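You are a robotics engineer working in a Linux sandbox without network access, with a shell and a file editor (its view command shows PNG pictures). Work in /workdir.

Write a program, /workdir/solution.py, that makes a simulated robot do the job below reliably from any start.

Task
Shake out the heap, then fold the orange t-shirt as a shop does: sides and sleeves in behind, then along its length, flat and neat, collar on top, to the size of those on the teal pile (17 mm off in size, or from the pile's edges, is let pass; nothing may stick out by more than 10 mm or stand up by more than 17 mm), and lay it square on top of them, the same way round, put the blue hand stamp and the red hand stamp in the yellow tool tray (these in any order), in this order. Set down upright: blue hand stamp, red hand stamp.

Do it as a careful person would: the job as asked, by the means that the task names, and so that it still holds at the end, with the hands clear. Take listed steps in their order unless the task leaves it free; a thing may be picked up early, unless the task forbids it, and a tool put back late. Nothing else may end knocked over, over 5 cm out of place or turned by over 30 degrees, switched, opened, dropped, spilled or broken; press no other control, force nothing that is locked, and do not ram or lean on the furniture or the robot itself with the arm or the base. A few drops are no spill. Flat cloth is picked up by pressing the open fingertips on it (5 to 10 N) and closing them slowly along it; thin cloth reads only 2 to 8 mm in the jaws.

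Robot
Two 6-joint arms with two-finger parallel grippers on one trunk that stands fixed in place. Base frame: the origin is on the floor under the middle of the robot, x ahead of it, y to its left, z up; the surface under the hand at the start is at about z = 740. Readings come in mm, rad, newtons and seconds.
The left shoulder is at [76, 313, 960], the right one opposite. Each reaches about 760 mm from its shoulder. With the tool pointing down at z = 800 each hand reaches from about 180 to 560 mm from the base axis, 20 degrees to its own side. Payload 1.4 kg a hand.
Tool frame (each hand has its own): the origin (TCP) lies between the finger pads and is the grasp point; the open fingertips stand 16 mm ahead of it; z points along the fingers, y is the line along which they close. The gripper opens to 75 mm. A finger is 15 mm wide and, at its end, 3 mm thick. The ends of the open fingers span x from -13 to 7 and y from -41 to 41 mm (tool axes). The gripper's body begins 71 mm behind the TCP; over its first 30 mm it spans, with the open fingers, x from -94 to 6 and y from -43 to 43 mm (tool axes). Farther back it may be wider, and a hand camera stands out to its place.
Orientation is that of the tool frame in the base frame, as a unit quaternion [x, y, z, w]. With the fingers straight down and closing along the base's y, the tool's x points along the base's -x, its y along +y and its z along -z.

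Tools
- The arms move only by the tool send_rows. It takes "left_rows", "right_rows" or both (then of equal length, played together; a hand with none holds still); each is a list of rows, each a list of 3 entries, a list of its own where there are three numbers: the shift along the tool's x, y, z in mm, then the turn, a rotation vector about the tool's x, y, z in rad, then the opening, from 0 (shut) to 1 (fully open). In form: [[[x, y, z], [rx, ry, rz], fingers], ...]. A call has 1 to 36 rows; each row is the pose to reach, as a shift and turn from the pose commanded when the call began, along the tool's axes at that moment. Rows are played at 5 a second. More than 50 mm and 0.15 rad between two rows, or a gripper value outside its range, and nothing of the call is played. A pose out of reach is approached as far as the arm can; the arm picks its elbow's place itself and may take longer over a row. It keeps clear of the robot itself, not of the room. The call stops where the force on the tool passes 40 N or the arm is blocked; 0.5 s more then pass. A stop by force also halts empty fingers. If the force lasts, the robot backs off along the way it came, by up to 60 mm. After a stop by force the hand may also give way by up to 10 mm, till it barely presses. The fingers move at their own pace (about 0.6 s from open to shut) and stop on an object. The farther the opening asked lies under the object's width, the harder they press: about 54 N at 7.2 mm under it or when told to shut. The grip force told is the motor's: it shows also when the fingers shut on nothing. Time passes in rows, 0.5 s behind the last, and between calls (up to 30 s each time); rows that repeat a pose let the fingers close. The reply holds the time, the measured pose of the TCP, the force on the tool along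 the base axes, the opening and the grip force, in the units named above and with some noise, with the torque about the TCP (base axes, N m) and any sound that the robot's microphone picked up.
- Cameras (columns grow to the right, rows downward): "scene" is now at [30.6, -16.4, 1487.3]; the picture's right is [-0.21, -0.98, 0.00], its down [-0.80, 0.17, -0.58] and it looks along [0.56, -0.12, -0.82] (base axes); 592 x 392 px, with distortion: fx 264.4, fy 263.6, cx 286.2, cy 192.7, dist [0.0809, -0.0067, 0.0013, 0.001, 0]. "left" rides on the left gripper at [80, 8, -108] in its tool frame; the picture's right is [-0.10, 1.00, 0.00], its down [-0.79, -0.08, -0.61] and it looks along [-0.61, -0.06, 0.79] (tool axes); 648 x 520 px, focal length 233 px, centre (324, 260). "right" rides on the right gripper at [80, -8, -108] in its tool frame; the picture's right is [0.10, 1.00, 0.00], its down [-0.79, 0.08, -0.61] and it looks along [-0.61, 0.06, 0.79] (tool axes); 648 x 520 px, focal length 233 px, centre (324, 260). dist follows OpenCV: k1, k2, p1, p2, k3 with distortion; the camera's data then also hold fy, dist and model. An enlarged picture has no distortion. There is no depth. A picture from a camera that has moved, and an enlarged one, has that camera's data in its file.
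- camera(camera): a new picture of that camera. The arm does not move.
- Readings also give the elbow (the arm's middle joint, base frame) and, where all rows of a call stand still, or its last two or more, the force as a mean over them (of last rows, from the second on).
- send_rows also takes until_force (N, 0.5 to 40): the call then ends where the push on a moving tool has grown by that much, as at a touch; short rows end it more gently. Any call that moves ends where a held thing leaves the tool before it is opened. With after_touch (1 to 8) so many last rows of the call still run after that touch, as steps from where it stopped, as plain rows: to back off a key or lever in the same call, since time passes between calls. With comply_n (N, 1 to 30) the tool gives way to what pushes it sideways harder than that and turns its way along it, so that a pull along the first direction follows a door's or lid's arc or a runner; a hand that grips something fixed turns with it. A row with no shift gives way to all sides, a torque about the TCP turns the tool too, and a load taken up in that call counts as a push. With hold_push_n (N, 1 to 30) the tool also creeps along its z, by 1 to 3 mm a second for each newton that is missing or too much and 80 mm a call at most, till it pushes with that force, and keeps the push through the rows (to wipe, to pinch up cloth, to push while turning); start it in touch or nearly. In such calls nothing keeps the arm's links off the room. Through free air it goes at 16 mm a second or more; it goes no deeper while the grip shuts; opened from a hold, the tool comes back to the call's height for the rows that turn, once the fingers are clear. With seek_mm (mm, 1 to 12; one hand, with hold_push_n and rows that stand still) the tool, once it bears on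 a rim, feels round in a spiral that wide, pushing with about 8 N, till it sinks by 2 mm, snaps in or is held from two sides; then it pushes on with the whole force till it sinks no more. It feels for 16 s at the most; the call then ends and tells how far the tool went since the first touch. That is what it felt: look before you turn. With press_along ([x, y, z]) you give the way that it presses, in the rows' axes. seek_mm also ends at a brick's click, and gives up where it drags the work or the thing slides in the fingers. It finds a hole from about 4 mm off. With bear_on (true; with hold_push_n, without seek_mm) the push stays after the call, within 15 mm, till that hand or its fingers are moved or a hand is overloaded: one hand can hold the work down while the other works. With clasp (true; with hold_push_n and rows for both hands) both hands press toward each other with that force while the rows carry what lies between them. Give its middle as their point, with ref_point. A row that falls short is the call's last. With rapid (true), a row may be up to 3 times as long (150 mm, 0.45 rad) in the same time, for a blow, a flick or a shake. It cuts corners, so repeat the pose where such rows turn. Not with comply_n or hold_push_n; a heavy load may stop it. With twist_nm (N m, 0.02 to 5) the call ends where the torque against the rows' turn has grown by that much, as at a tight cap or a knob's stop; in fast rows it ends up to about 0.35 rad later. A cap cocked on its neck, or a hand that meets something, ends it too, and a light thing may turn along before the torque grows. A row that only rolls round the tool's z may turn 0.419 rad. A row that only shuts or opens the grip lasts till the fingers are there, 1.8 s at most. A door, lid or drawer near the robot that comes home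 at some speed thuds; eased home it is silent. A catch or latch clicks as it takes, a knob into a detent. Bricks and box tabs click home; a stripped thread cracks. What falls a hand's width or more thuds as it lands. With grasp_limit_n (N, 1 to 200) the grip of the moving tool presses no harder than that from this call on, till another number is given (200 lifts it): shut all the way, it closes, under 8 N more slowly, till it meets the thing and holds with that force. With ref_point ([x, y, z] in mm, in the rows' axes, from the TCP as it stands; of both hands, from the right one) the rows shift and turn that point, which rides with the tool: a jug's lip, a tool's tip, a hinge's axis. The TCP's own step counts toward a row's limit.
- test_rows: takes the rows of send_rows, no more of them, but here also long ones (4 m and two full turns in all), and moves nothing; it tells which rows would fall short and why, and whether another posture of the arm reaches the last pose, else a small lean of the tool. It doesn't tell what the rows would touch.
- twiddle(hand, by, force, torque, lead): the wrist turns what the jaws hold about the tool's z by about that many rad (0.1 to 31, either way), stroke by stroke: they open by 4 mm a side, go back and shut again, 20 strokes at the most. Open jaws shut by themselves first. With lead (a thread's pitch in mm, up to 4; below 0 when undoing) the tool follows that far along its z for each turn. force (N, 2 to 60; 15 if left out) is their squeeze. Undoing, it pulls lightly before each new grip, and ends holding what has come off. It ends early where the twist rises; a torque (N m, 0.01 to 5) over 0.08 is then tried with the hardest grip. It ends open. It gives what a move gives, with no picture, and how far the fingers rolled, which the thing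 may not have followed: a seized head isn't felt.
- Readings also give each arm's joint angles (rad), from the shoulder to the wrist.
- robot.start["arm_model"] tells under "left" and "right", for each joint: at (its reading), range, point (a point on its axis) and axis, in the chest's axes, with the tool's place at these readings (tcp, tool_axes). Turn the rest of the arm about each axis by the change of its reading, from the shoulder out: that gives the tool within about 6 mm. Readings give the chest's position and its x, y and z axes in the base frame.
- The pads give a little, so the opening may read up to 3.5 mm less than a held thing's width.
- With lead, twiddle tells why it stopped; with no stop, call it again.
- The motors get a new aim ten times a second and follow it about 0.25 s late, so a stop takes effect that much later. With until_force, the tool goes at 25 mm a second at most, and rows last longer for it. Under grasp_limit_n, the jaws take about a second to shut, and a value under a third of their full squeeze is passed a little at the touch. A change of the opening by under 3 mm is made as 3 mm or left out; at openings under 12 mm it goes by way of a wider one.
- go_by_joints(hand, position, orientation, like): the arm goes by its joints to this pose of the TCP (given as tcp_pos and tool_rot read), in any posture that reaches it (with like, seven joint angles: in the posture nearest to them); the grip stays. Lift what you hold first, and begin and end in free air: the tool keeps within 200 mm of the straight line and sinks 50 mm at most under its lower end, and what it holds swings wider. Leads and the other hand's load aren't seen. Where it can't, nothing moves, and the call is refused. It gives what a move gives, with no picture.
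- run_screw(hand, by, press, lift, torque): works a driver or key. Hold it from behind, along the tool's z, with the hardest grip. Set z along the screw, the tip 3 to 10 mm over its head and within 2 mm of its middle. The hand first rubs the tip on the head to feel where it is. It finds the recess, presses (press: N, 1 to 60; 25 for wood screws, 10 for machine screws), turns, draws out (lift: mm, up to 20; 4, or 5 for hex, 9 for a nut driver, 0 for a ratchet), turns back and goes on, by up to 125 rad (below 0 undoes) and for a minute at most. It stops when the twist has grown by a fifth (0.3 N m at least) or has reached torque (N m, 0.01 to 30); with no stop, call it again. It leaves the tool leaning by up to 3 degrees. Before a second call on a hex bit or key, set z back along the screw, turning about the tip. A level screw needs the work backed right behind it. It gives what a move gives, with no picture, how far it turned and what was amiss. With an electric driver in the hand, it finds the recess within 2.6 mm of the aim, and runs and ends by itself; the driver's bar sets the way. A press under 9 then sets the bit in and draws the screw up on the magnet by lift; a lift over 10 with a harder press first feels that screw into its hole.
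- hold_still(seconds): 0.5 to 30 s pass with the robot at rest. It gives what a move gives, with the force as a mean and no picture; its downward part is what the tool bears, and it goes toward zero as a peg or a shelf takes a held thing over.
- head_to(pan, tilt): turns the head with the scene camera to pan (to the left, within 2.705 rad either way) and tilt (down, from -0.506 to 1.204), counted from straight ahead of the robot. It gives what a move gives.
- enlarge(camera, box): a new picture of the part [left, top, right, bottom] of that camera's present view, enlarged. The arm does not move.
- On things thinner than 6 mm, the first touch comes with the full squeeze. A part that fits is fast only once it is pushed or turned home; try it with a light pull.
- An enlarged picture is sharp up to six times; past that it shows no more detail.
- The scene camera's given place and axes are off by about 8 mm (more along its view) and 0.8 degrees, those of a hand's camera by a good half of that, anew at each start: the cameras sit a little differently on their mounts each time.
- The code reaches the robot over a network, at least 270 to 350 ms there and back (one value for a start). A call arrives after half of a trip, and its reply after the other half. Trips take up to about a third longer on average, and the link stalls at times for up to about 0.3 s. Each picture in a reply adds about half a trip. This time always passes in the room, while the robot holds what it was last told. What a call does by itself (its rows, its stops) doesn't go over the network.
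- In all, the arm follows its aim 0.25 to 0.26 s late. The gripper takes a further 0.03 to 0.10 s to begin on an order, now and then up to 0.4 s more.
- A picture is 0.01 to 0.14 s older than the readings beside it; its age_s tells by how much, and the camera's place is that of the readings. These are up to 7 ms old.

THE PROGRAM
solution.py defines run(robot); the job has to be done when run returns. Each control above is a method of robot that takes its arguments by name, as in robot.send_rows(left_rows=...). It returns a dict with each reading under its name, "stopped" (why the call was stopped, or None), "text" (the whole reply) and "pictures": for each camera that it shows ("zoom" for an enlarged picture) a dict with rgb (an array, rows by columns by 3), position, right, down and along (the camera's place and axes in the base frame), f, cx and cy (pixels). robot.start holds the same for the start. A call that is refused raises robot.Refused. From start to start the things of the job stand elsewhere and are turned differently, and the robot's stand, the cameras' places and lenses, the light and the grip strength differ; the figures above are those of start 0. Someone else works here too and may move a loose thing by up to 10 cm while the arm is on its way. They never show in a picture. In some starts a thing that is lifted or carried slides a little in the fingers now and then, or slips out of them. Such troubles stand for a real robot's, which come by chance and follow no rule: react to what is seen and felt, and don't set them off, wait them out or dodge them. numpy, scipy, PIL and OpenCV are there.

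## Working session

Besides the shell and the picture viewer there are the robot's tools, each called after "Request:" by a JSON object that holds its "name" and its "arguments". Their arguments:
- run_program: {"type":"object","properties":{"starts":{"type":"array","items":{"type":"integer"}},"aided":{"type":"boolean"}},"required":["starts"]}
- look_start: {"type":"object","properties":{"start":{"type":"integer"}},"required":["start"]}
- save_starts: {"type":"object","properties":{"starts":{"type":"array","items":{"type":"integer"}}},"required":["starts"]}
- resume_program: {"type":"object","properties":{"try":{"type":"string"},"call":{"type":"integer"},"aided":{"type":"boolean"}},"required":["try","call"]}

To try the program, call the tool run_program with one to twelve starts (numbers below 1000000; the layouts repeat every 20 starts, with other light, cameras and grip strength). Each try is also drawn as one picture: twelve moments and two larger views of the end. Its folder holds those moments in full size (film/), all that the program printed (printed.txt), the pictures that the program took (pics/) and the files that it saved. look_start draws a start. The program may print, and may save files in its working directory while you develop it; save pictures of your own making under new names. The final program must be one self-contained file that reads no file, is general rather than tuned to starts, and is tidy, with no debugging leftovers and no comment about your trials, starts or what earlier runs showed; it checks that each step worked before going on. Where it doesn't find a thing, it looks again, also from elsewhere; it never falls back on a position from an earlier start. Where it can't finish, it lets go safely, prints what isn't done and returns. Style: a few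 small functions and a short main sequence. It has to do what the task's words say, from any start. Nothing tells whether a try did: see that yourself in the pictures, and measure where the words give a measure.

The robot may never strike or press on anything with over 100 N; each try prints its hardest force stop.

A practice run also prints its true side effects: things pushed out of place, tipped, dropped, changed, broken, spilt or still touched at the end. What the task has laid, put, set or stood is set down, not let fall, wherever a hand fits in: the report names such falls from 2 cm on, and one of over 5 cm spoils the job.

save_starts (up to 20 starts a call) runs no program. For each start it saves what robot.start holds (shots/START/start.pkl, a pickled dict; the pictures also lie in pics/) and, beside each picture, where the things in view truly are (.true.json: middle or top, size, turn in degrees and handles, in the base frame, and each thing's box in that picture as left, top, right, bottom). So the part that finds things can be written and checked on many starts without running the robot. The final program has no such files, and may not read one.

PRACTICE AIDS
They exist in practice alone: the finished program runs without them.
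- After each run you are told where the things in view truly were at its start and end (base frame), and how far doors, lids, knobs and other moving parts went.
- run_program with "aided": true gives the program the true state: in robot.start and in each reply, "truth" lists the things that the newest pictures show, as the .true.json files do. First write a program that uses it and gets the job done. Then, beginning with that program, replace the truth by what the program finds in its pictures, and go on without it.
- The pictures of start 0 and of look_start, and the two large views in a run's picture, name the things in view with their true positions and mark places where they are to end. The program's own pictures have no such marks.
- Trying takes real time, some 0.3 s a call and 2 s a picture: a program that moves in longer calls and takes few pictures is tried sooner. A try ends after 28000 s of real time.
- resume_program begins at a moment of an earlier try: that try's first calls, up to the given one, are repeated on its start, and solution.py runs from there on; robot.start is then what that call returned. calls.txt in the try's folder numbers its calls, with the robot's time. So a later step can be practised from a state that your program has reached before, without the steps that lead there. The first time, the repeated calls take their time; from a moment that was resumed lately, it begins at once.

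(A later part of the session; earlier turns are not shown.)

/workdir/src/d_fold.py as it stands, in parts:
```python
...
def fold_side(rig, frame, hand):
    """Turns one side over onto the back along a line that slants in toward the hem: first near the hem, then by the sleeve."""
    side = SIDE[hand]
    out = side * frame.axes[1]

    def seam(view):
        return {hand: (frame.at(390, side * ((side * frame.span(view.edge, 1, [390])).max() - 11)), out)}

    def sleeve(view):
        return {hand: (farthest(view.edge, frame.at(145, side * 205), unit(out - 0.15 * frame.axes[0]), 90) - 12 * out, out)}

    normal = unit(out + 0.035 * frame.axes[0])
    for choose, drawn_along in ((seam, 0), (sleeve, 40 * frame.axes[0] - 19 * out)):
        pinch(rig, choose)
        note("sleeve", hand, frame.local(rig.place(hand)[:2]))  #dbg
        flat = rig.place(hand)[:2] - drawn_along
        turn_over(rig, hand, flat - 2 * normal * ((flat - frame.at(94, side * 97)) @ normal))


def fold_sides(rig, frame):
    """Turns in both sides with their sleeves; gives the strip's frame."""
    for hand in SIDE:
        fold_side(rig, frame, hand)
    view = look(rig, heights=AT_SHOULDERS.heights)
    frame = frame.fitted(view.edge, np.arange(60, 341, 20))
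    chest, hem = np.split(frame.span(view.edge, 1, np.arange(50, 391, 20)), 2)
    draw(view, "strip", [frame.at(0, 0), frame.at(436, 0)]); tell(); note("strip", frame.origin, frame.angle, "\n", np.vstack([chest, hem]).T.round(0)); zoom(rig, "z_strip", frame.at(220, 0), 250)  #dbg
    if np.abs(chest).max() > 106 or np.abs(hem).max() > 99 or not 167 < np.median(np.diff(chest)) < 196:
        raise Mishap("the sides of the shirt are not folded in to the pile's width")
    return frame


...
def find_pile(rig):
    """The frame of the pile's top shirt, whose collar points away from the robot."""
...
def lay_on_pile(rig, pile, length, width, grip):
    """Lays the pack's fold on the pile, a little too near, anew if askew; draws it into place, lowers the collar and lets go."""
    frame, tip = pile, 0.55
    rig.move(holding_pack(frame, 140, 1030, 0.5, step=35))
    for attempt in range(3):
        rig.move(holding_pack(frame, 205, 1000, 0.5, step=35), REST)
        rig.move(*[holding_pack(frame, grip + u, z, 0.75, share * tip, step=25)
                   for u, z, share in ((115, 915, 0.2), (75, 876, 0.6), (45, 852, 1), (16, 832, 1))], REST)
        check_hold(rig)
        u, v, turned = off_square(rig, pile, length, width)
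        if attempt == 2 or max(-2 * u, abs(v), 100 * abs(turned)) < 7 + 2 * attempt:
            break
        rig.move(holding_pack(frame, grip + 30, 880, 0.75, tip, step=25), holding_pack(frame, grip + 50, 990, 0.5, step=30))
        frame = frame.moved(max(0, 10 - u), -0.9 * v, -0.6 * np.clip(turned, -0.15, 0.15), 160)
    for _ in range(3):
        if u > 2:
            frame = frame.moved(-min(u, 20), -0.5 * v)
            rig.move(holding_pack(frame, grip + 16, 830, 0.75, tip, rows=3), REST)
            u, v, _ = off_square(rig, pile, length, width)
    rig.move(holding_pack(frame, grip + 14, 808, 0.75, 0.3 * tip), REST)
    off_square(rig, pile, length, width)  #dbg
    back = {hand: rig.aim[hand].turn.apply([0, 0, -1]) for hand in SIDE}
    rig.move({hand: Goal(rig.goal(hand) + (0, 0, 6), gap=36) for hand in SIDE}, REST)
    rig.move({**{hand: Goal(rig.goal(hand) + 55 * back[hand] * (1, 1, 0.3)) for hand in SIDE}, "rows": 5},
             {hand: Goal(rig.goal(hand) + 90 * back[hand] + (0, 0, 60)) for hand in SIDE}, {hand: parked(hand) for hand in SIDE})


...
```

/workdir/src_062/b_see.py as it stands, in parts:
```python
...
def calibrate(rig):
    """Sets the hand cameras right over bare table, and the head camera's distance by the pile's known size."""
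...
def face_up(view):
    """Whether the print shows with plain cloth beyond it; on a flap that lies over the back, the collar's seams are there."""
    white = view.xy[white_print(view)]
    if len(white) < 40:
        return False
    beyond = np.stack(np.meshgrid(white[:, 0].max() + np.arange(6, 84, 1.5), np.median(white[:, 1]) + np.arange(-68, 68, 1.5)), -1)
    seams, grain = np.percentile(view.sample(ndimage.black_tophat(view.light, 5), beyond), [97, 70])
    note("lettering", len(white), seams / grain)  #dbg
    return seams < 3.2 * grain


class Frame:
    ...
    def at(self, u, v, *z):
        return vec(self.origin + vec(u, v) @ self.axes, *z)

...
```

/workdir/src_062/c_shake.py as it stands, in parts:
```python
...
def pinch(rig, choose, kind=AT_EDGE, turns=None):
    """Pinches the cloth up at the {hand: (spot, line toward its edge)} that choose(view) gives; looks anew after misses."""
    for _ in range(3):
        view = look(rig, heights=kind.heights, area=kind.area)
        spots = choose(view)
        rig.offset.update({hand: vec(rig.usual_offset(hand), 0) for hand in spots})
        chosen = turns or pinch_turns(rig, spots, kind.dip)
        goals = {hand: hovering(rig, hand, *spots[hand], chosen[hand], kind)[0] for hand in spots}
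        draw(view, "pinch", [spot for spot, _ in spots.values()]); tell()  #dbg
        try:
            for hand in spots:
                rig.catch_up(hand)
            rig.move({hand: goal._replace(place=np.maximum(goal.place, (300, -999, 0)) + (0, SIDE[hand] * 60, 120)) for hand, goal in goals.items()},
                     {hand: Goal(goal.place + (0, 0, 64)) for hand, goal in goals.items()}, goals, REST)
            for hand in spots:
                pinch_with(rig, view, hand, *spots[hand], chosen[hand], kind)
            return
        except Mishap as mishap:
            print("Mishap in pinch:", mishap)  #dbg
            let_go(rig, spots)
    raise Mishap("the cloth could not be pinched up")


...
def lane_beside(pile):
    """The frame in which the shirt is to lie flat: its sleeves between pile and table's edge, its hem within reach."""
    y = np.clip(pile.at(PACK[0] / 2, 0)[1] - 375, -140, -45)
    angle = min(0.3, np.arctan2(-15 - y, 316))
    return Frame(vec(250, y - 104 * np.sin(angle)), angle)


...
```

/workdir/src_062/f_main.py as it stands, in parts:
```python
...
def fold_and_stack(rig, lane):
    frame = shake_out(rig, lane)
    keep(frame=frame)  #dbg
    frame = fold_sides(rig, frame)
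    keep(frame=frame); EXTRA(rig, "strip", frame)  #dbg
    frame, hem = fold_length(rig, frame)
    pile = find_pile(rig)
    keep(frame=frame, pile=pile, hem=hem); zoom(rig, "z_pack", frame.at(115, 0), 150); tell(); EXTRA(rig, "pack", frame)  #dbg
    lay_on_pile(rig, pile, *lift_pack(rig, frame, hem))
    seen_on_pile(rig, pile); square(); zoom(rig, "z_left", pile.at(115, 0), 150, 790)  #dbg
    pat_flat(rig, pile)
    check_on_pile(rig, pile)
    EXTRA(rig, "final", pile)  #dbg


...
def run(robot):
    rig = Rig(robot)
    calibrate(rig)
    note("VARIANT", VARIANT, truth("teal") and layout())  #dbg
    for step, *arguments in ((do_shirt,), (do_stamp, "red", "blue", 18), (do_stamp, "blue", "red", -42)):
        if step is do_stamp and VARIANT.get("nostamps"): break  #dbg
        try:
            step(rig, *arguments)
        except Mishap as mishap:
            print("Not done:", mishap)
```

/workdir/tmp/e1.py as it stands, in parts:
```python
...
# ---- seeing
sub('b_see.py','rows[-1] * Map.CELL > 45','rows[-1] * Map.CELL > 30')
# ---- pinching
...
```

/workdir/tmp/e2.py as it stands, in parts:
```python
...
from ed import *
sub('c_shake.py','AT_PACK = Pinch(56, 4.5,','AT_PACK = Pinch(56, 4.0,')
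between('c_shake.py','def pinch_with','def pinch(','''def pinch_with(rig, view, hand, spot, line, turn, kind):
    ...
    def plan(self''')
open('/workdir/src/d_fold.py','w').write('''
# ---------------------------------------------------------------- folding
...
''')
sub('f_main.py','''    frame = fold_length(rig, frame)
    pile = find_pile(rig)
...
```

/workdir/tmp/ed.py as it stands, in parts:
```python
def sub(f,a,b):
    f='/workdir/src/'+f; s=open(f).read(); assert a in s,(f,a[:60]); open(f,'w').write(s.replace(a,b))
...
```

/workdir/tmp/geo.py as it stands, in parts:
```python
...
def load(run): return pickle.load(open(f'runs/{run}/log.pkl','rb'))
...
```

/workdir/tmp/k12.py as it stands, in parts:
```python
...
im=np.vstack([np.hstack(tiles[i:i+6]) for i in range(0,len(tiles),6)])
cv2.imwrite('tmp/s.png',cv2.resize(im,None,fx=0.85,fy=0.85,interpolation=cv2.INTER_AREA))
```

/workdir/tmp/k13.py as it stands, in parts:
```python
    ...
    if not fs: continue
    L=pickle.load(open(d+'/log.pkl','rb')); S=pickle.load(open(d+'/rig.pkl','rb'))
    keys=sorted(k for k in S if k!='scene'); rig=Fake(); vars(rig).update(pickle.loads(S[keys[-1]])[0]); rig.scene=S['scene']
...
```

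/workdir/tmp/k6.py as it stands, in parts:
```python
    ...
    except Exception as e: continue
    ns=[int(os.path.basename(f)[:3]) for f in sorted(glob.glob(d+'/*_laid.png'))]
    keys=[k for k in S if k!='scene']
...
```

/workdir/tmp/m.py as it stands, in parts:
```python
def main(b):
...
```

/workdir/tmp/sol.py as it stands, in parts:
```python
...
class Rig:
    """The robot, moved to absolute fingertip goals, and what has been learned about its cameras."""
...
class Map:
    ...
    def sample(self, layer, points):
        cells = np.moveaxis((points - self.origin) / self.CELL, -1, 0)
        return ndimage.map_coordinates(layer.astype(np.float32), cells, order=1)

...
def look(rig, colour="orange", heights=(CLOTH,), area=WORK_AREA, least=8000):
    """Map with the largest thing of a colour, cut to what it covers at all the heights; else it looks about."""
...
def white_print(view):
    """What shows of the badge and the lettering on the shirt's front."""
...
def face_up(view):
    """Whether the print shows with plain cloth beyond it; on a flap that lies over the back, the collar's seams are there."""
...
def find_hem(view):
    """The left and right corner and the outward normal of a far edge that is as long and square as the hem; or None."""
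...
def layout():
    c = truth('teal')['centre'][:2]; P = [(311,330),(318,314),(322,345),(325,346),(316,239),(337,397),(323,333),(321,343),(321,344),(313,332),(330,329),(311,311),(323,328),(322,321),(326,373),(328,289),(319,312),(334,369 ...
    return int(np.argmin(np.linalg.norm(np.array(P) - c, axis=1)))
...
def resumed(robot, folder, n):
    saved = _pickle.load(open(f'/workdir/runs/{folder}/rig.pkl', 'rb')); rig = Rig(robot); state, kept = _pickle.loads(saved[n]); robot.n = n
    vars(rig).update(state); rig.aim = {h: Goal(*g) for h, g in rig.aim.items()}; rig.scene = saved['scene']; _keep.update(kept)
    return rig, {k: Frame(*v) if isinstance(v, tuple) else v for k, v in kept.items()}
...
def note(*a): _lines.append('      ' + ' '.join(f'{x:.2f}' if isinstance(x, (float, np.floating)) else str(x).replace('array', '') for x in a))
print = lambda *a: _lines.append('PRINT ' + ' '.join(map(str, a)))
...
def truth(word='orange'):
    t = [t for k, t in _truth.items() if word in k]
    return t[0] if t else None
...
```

```bash
cd /workdir && grep -l "Not done: the blue" runs/*/log.txt; grep -l "Starting the stamp" runs/*/log.txt | tr '\n' ' '; cat > tmp/face2.py <<'E'
import sys,re,glob,pickle,os; sys.path.insert(0,'tmp')
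from sol import *
from builtins import print
import sol
class Fake(Rig):
    def __init__(s): pass
    def call(s,name,**k): return s.reply
tiles=[]
for d in sorted(glob.glob('runs/06[0-3]_start*')+glob.glob('runs/05[89]_start*')):
    if not os.path.exists(d+'/rig.pkl'): continue
    L=pickle.load(open(d+'/log.pkl','rb')); S=pickle.load(open(d+'/rig.pkl','rb'))
    keys=sorted(k for k in S if k!='scene')
    if not keys or 'scene' not in S: continue
    rig=Fake(); vars(rig).update(pickle.loads(S[keys[-1]])[0]); rig.scene=S['scene']
    for f in sorted(glob.glob(d+'/*_laid.png')):
        n=int(os.path.basename(f)[:3]); rig.reply=L[n][1]
        try: v=look(rig)
        except Exception as e: continue
        white=v.xy[white_print(v)]
        if len(white)<40 or not find_hem(v): continue
        far=white[white[:,0]>np.percentile(white[:,0],98)-18]; wide=np.ptp(np.percentile(far[:,1],[2,98]))
        up=face_up(v)
        im=cv2.imread(f); im=cv2.resize(im[im.shape[0]//2:,im.shape[1]//6:-im.shape[1]//6],(200,135),interpolation=cv2.INTER_AREA)
        cv2.putText(im,f'{d[5:8]}/{d[-2:]} {int(up)} w{wide:.0f}',(2,12),0,0.45,(255,255,255),1); tiles.append((up,wide,im))
tiles=[t[2] for t in sorted(tiles,key=lambda t:(t[0],t[1]))]; print(len(tiles))
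while len(tiles)%9: tiles.append(tiles[0]*0)
cv2.imwrite('tmp/s.png',np.vstack([np.hstack(tiles[i:i+9]) for i in range(0,len(tiles),9)]))
E
timeout 550 python3 tmp/face2.py
```

```text
runs/055_start53/log.txt
runs/055_start53/log.txt runs/055_start59/log.txt 63
```

View /workdir/tmp/s.png

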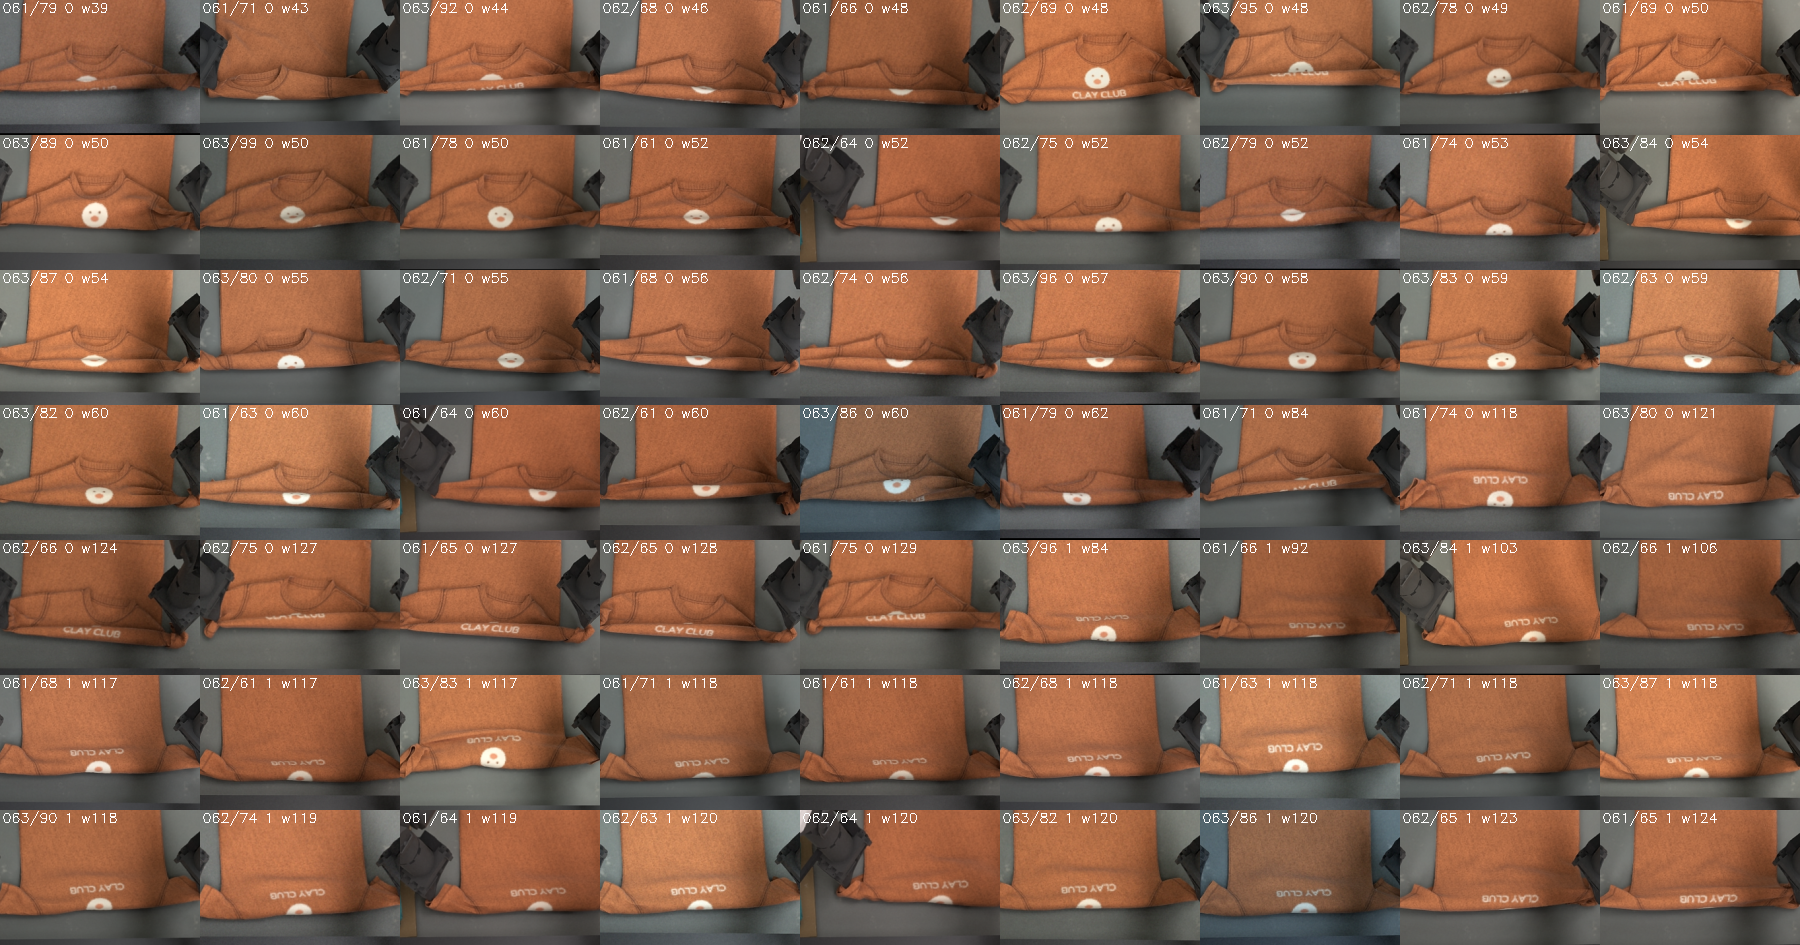

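```bash
cd /workdir && python3 - <<'E'
s=open('tmp/face2.py').read()
a=s.index("        im=cv2.imread(f)")
s=s[:a]+'''        up=up or (d[5:8],d[-2:],round(wide)) in (('061','74',118),('063','80',121))
        r=[]
        for lo,hi,pc in ((6,84,97),(24,84,97),(30,90,97),(24,84,98.5),(30,100,98)):
            beyond = np.stack(np.meshgrid(white[:, 0].max() + np.arange(lo, hi, 1.5), np.median(white[:, 1]) + np.arange(-68, 68, 1.5)), -1)
            a,b=np.percentile(v.sample(ndimage.black_tophat(v.light, 5), beyond), [pc, 70]); r.append(a/b)
        tiles.append((up,*r))
T=np.array(tiles); np.set_printoptions(precision=2)
for k in range(1,T.shape[1]): print(k,'up',np.sort(T[T[:,0]==1,k])[-6:],'down',np.sort(T[T[:,0]==0,k])[:6])
'''
s=s.replace("glob.glob('runs/06[0-3]_start*')+glob.glob('runs/05[89]_start*')","glob.glob('runs/06[1-3]_start*')")
open('tmp/face3.py','w').write(s)
E
timeout 550 python3 tmp/face3.py
```

```text
1 up [2.57 2.58 2.6  3.2  3.39 4.56] down [3.75 3.76 3.85 3.86 3.88 3.89]
2 up [2.48 2.51 2.52 2.52 2.61 2.71] down [3.63 3.67 3.81 3.84 3.87 3.98]
3 up [2.48 2.49 2.5  2.54 2.65 2.66] down [3.24 3.68 3.78 3.86 3.88 3.88]
4 up [2.82 2.86 2.86 2.94 2.95 3.01] down [4.53 4.56 4.58 4.64 4.74 4.83]
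5 up [2.7  2.7  2.72 2.79 2.8  2.84] down [3.62 4.14 4.2  4.3  4.33 4.45]
```

```bash
cd /workdir && cat > tmp/mv.py <<'E'
import glob,pickle,numpy as np,os
n=0
for d in sorted(glob.glob('runs/05[4-9]_start*')+glob.glob('runs/06*_start*')):
    try: L=pickle.load(open(d+'/log.pkl','rb'))
    except Exception: continue
    n+=1; last={}; out=[]; gripped=False; closed=False
    for i,(name,o) in enumerate(L):
        if o.get('left_finger_gap',75)<70 and o.get('left_tcp_pos',[0,0,999])[2]<790: closed=True
        seen={}
        for t in o.get('truth') or []:
            k=t['name']+('L' if 'teal' in t['name'] and t['centre'][2]<770 else '')
            if 'centre' in t: seen.setdefault(k,np.array(t['centre']))
        for k,c in seen.items():
            if k in last and np.linalg.norm(c-last[k])>12:
                if 'orange' in k and closed: pass
                elif 'stamp' in k and o.get('left_finger_gap',75)<30 or 'stamp' in k and abs(c[2]-775)<2: pass
                else: out.append(f"{k}@{i} t={o.get('time')} {(c-last[k]).round()}")
            last[k]=c
    if out: print(d[5:],*out[:4])
print(n)
E
timeout 560 python3 tmp/mv.py | cut -c1-250
```

```text
054_start19 red hand stamp@280 t=716.6 [-26.  16.   0.] red hand stamp@297 t=None [ -8.  -1. -10.] blue hand stamp@319 t=776.3 [-16.  -6. -46.]
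054_start20 red hand stamp@201 t=447.6 [ -6. -11.   0.]
054_start21 blue hand stamp@143 t=304.4 [33. 22.  0.] yellow tool tray@150 t=314.0 [  3. -19.  14.] yellow tool tray@151 t=315.6 [-3.  0. 34.] yellow tool tray@152 t=316.8 [-2.  0. 13.]
054_start22 blue hand stamp@178 t=395.9 [-26.  -7. -51.]
054_start24 folded teal t-shirtL@85 t=180.9 [ -6.   4. -11.] folded teal t-shirt@87 t=184.0 [  4. -12.   1.] folded teal t-shirtL@87 t=184.0 [  3. -12.   1.] folded teal t-shirt@88 t=189.3 [-1. 18.  8.]
054_start26 blue hand stamp@170 t=363.1 [ 20.   0. -10.]
054_start32 blue hand stamp@136 t=306.9 [-27.  18. -20.]
054_start38 blue hand stamp@123 t=252.7 [-11.  -1.  -8.]
055_start40 blue hand stamp@187 t=423.8 [78.  3.  0.] yellow tool tray@196 t=438.2 [-3. 25.  0.]
055_start43 yellow tool tray@174 t=405.3 [-4. 13.  0.]
055_start53 blue hand stamp@200 t=428.7 [ 45.   0. -50.] blue hand stamp@222 t=462.9 [-22.  -6.   0.] blue hand stamp@230 t=476.2 [ 52. -25.   0.]
76
```

```bash
cd /workdir && python3 - <<'E'
import sys; sys.path.insert(0,'tmp')
from ed import *
sub('b_see.py','np.arange(6, 84, 1.5)','np.arange(24, 84, 1.5)')
sub('b_see.py','beyond), [97, 70])','beyond), [98.5, 70])')
sub('b_see.py','seams < 3.2 * grain','seams < 3.7 * grain')
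sub('d_fold.py','frame.at(94, side * 97)','frame.at(94, side * 99.5)')
sub('d_fold.py','np.abs(chest).max() > 106','np.abs(chest).max() > 107')
sub('d_fold.py','frame, tip = pile, 0.55','frame, tip = pile, 0.45')
sub('d_fold.py','(16, 832, 1)','(16, 835, 1)')
sub('d_fold.py','grip + 16, 830, 0.75','grip + 16, 834, 0.75')
sub('c_shake.py','''that choose(view) gives; looks anew after misses."""
    for _ in range(3):
        view = look(rig, heights=kind.heights, area=kind.area)
        spots = choose(view)
''','''that choose(view) gives.

    After misses it looks anew and takes a wider bite.
    """
    narrow = kind.gap
    for gap in np.maximum(narrow, (38, 50, 62)):
        view, kind = look(rig, heights=kind.heights, area=kind.area), kind._replace(gap=gap)
        spots = {hand: (spot - (gap - narrow) / 2 * line, line) for hand, (spot, line) in choose(view).items()}
''')
sub('f_main.py','''    rig = Rig(robot)
    calibrate(rig)
    note("VARIANT", VARIANT, truth("teal") and layout())  #dbg
    for step, *arguments in ((do_shirt,), (do_stamp''','''    rig = Rig(robot)
    for step, *arguments in ((calibrate,), (do_shirt,), (do_stamp''')
sub('f_main.py','''    pile = find_pile(rig)
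    lane = lane_beside(pile)''','''    note("VARIANT", VARIANT, truth("teal") and layout())  #dbg
    pile = find_pile(rig)
    lane = lane_beside(pile)''')
E
tail -22 src/f_main.py; cat exp/e6.py
```

```text
            put_down(rig, y)
    raise Mishap("the shirt is not folded and on the pile")


def do_stamp(rig, colour, other, u):
    for _ in range(3):
        try:
            return put_stamp(rig, colour, other, u)
        except Mishap as mishap:
            print("Starting the stamp again:", mishap)
            let_go(rig, ["left"])
    raise Mishap(f"the {colour} stamp does not stand in the tray")


def run(robot):
    rig = Rig(robot)
    for step, *arguments in ((calibrate,), (do_shirt,), (do_stamp, "red", "blue", 18), (do_stamp, "blue", "red", -42)):
        if step is do_stamp and VARIANT.get("nostamps"): break  #dbg
        try:
            step(rig, *arguments)
        except Mishap as mishap:
            print("Not done:", mishap)
CAP = [520]; VARIANT = {}; main = run
def shot(rig, hand, name, box=None):
    p = rig.call('enlarge', camera=hand, box=box)['pictures']['zoom'] if box else hand_picture(rig, hand)
    cv2.imwrite(f'{len(_log):03d}_{name}.png', p['rgb'][..., ::-1])
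def side_view(rig, centre, z, name, back=150):
    """right hand's camera, level, from the right"""
    rig.offset['right'][2] = 0
    yaw = min(np.pi / 2, bearing(outward('right', centre)) + 0.9)
    p = vec(centre - back * along(yaw), z)
    rig.move({'right': Goal(p + (0, -40, 110), down(yaw, 0.6 * along(yaw)), OPEN)}, {'right': Goal(p, down(yaw, 0.95 * along(yaw)))}, REST)
    shot(rig, 'right', name, [150, 150, 500, 360])
    t = truth(); note('TOP', name, t and t['top_z'])
    rig.move({'right': Goal(p + (0, -40, 130), down(yaw, 0.6 * along(yaw)))}, {'right': parked('right')})
def EXTRA(rig, stage, frame):
    with contextlib.suppress(Mishap):
        if stage == 'pack': side_view(rig, frame.at(115, 0), 785, 'side_pack')
        if stage == 'final':
            side_view(rig, frame.at(115, 0), 815, 'side_final')
            rig.move({'left': Goal(frame.at(60, 0, 930), down(frame.angle - np.pi, -0.15 * along(frame.angle - np.pi)), OPEN)}, REST)
            shot(rig, 'left', 'peek', [174, 30, 474, 300]); park(rig, ['left'])
def experiment(robot):
    k = ticket(61); VARIANT.update(end=(2, 10)[k % 2])
    main(robot)
```

```bash
cd /workdir && grep -H "slipped" runs/0[3-6]*/log.txt runs/0[3-6]*/printed.txt 2>/dev/null | cut -c1-140 | head -20; echo; grep -H "left the tool" runs/05[4-9]*/log.txt runs/06*/log.txt | sed -E 's/real [0-9]+s//' | cut -c1-150 | head -30
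```

```text
runs/054_start20/log.txt:[107|65] send_rows  t=254.2 ['stopped in row 7 (left hand): the held thing left the tool; the commanded pose is now the measu
runs/054_start20/log.txt:PRINT Mishap in pinch: a move was cut short (stopped in row 7 (left hand): the held thing left the tool; the commanded pose i
runs/054_start38/log.txt:[82|49] send_rows  t=183.8 ['stopped in row 7 (left hand): the held thing left the tool; the commanded pose is now the measur
runs/054_start38/log.txt:PRINT Mishap Mishap('a move was cut short (stopped in row 7 (left hand): the held thing left the tool; the commanded pose is 
runs/054_start38/log.txt:<run_path>.Mishap: a move was cut short (stopped in row 7 (left hand): the held thing left the tool; the commanded pose is no
runs/055_start40/log.txt:[125|76] send_rows  t=292.2 ['stopped in row 7 (right hand): the held thing left the tool; the commanded pose is now the meas
runs/055_start40/log.txt:PRINT Mishap in pinch: a move was cut short (stopped in row 7 (right hand): the held thing left the tool; the commanded pose 
runs/055_start43/log.txt:[123|75] send_rows  t=283.9 ['stopped in row 6 (left hand): the held thing left the tool; the commanded pose is now the measu
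runs/055_start43/log.txt:PRINT Mishap in pinch: a move was cut short (stopped in row 6 (left hand): the held thing left the tool; the commanded pose i
runs/055_start47/log.txt:[124|75] send_rows  t=300.1 ['stopped in row 6 (left hand): the held thing left the tool; the commanded pose is now the measu
runs/055_start47/log.txt:PRINT Mishap in pinch: a move was cut short (stopped in row 6 (left hand): the held thing left the tool; the commanded pose i
runs/055_start50/log.txt:[63|39] send_rows  t=146.1 ['stopped in row 4 (right hand): the held thing left the tool; the commanded pose is now the measu
runs/055_start50/log.txt:PRINT Mishap in pinch: a move was cut short (stopped in row 4 (right hand): the held thing left the tool; the commanded pose 
runs/055_start53/log.txt:[127|76] send_rows  t=280.3 ['stopped in row 7 (left hand): the held thing left the tool; the commanded pose is now the measu
runs/055_start53/log.txt:PRINT Mishap in pinch: a move was cut short (stopped in row 7 (left hand): the held thing left the tool; the commanded pose i
runs/055_start59/log.txt:[38|21] send_rows  t=76.6 ['stopped in row 7 (left hand): the held thing left the tool; the commanded pose is now the measure
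runs/055_start59/log.txt:PRINT Mishap in pinch: a move was cut short (stopped in row 7 (left hand): the held thing left the tool; the commanded pose i
runs/056_start63/log.txt:[125|76] send_rows  t=297.7 ['stopped in row 7 (right hand): the held thing left the tool; the commanded pose is now the meas
runs/062_start61/log.txt:[129|77] send_rows  t=308.7 ['stopped in row 13 (left hand): the held thing left the tool; the commanded pose is now the meas
runs/062_start75/log.txt:[109|64] send_rows  t=248.7 ['stopped in row 20 (left hand): the held thing left the tool; the commanded pose is now the meas
```

```bash
cd /workdir && python3 - <<'E'
import sys; sys.path.insert(0,'tmp')
from ed import *
sub('f_main.py','''    for step, *arguments in ((calibrate,), (do_shirt,), (do_stamp''','''    try:
        calibrate(rig)
    except Mishap as mishap:
        print("Nothing is done:", mishap)
        return
    for step, *arguments in ((do_shirt,), (do_stamp''')
E
cat > exp/e7.py <<'E'
CAP = [800]; VARIANT = {}; main = run
def EXTRA(rig, stage, frame): pass
def experiment(robot): main(robot)
E
python3 build.py exp/e7.py && cp solution.py tmp/sol.py && (python3 tmp/dry6.py 330 2>&1 | tail -40 | cut -c1-170 | grep -v '\^'); python3 tmp/lint.py
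```

```text
=== start 0
=== start 4
call 73 2 rows; worst (np.float64(0.85), -4, 'right', 13, array([ 288., -108.,  755.]))
call 74 4 rows; worst (np.float64(0.85), -4, 'right', 0, array([ 288., -108.,  755.]))
=== start 15
call 73 2 rows; worst (np.float64(0.61), 3, 'right', 13, array([294., -53., 755.]))
call 74 4 rows; worst (np.float64(0.57), -1, 'right', 2, array([288., -41., 759.]))
=== start 5
undefined set()
unused {'resumed', '_', '__init__', 'experiment', 'ticket', '__getattr__'}
```

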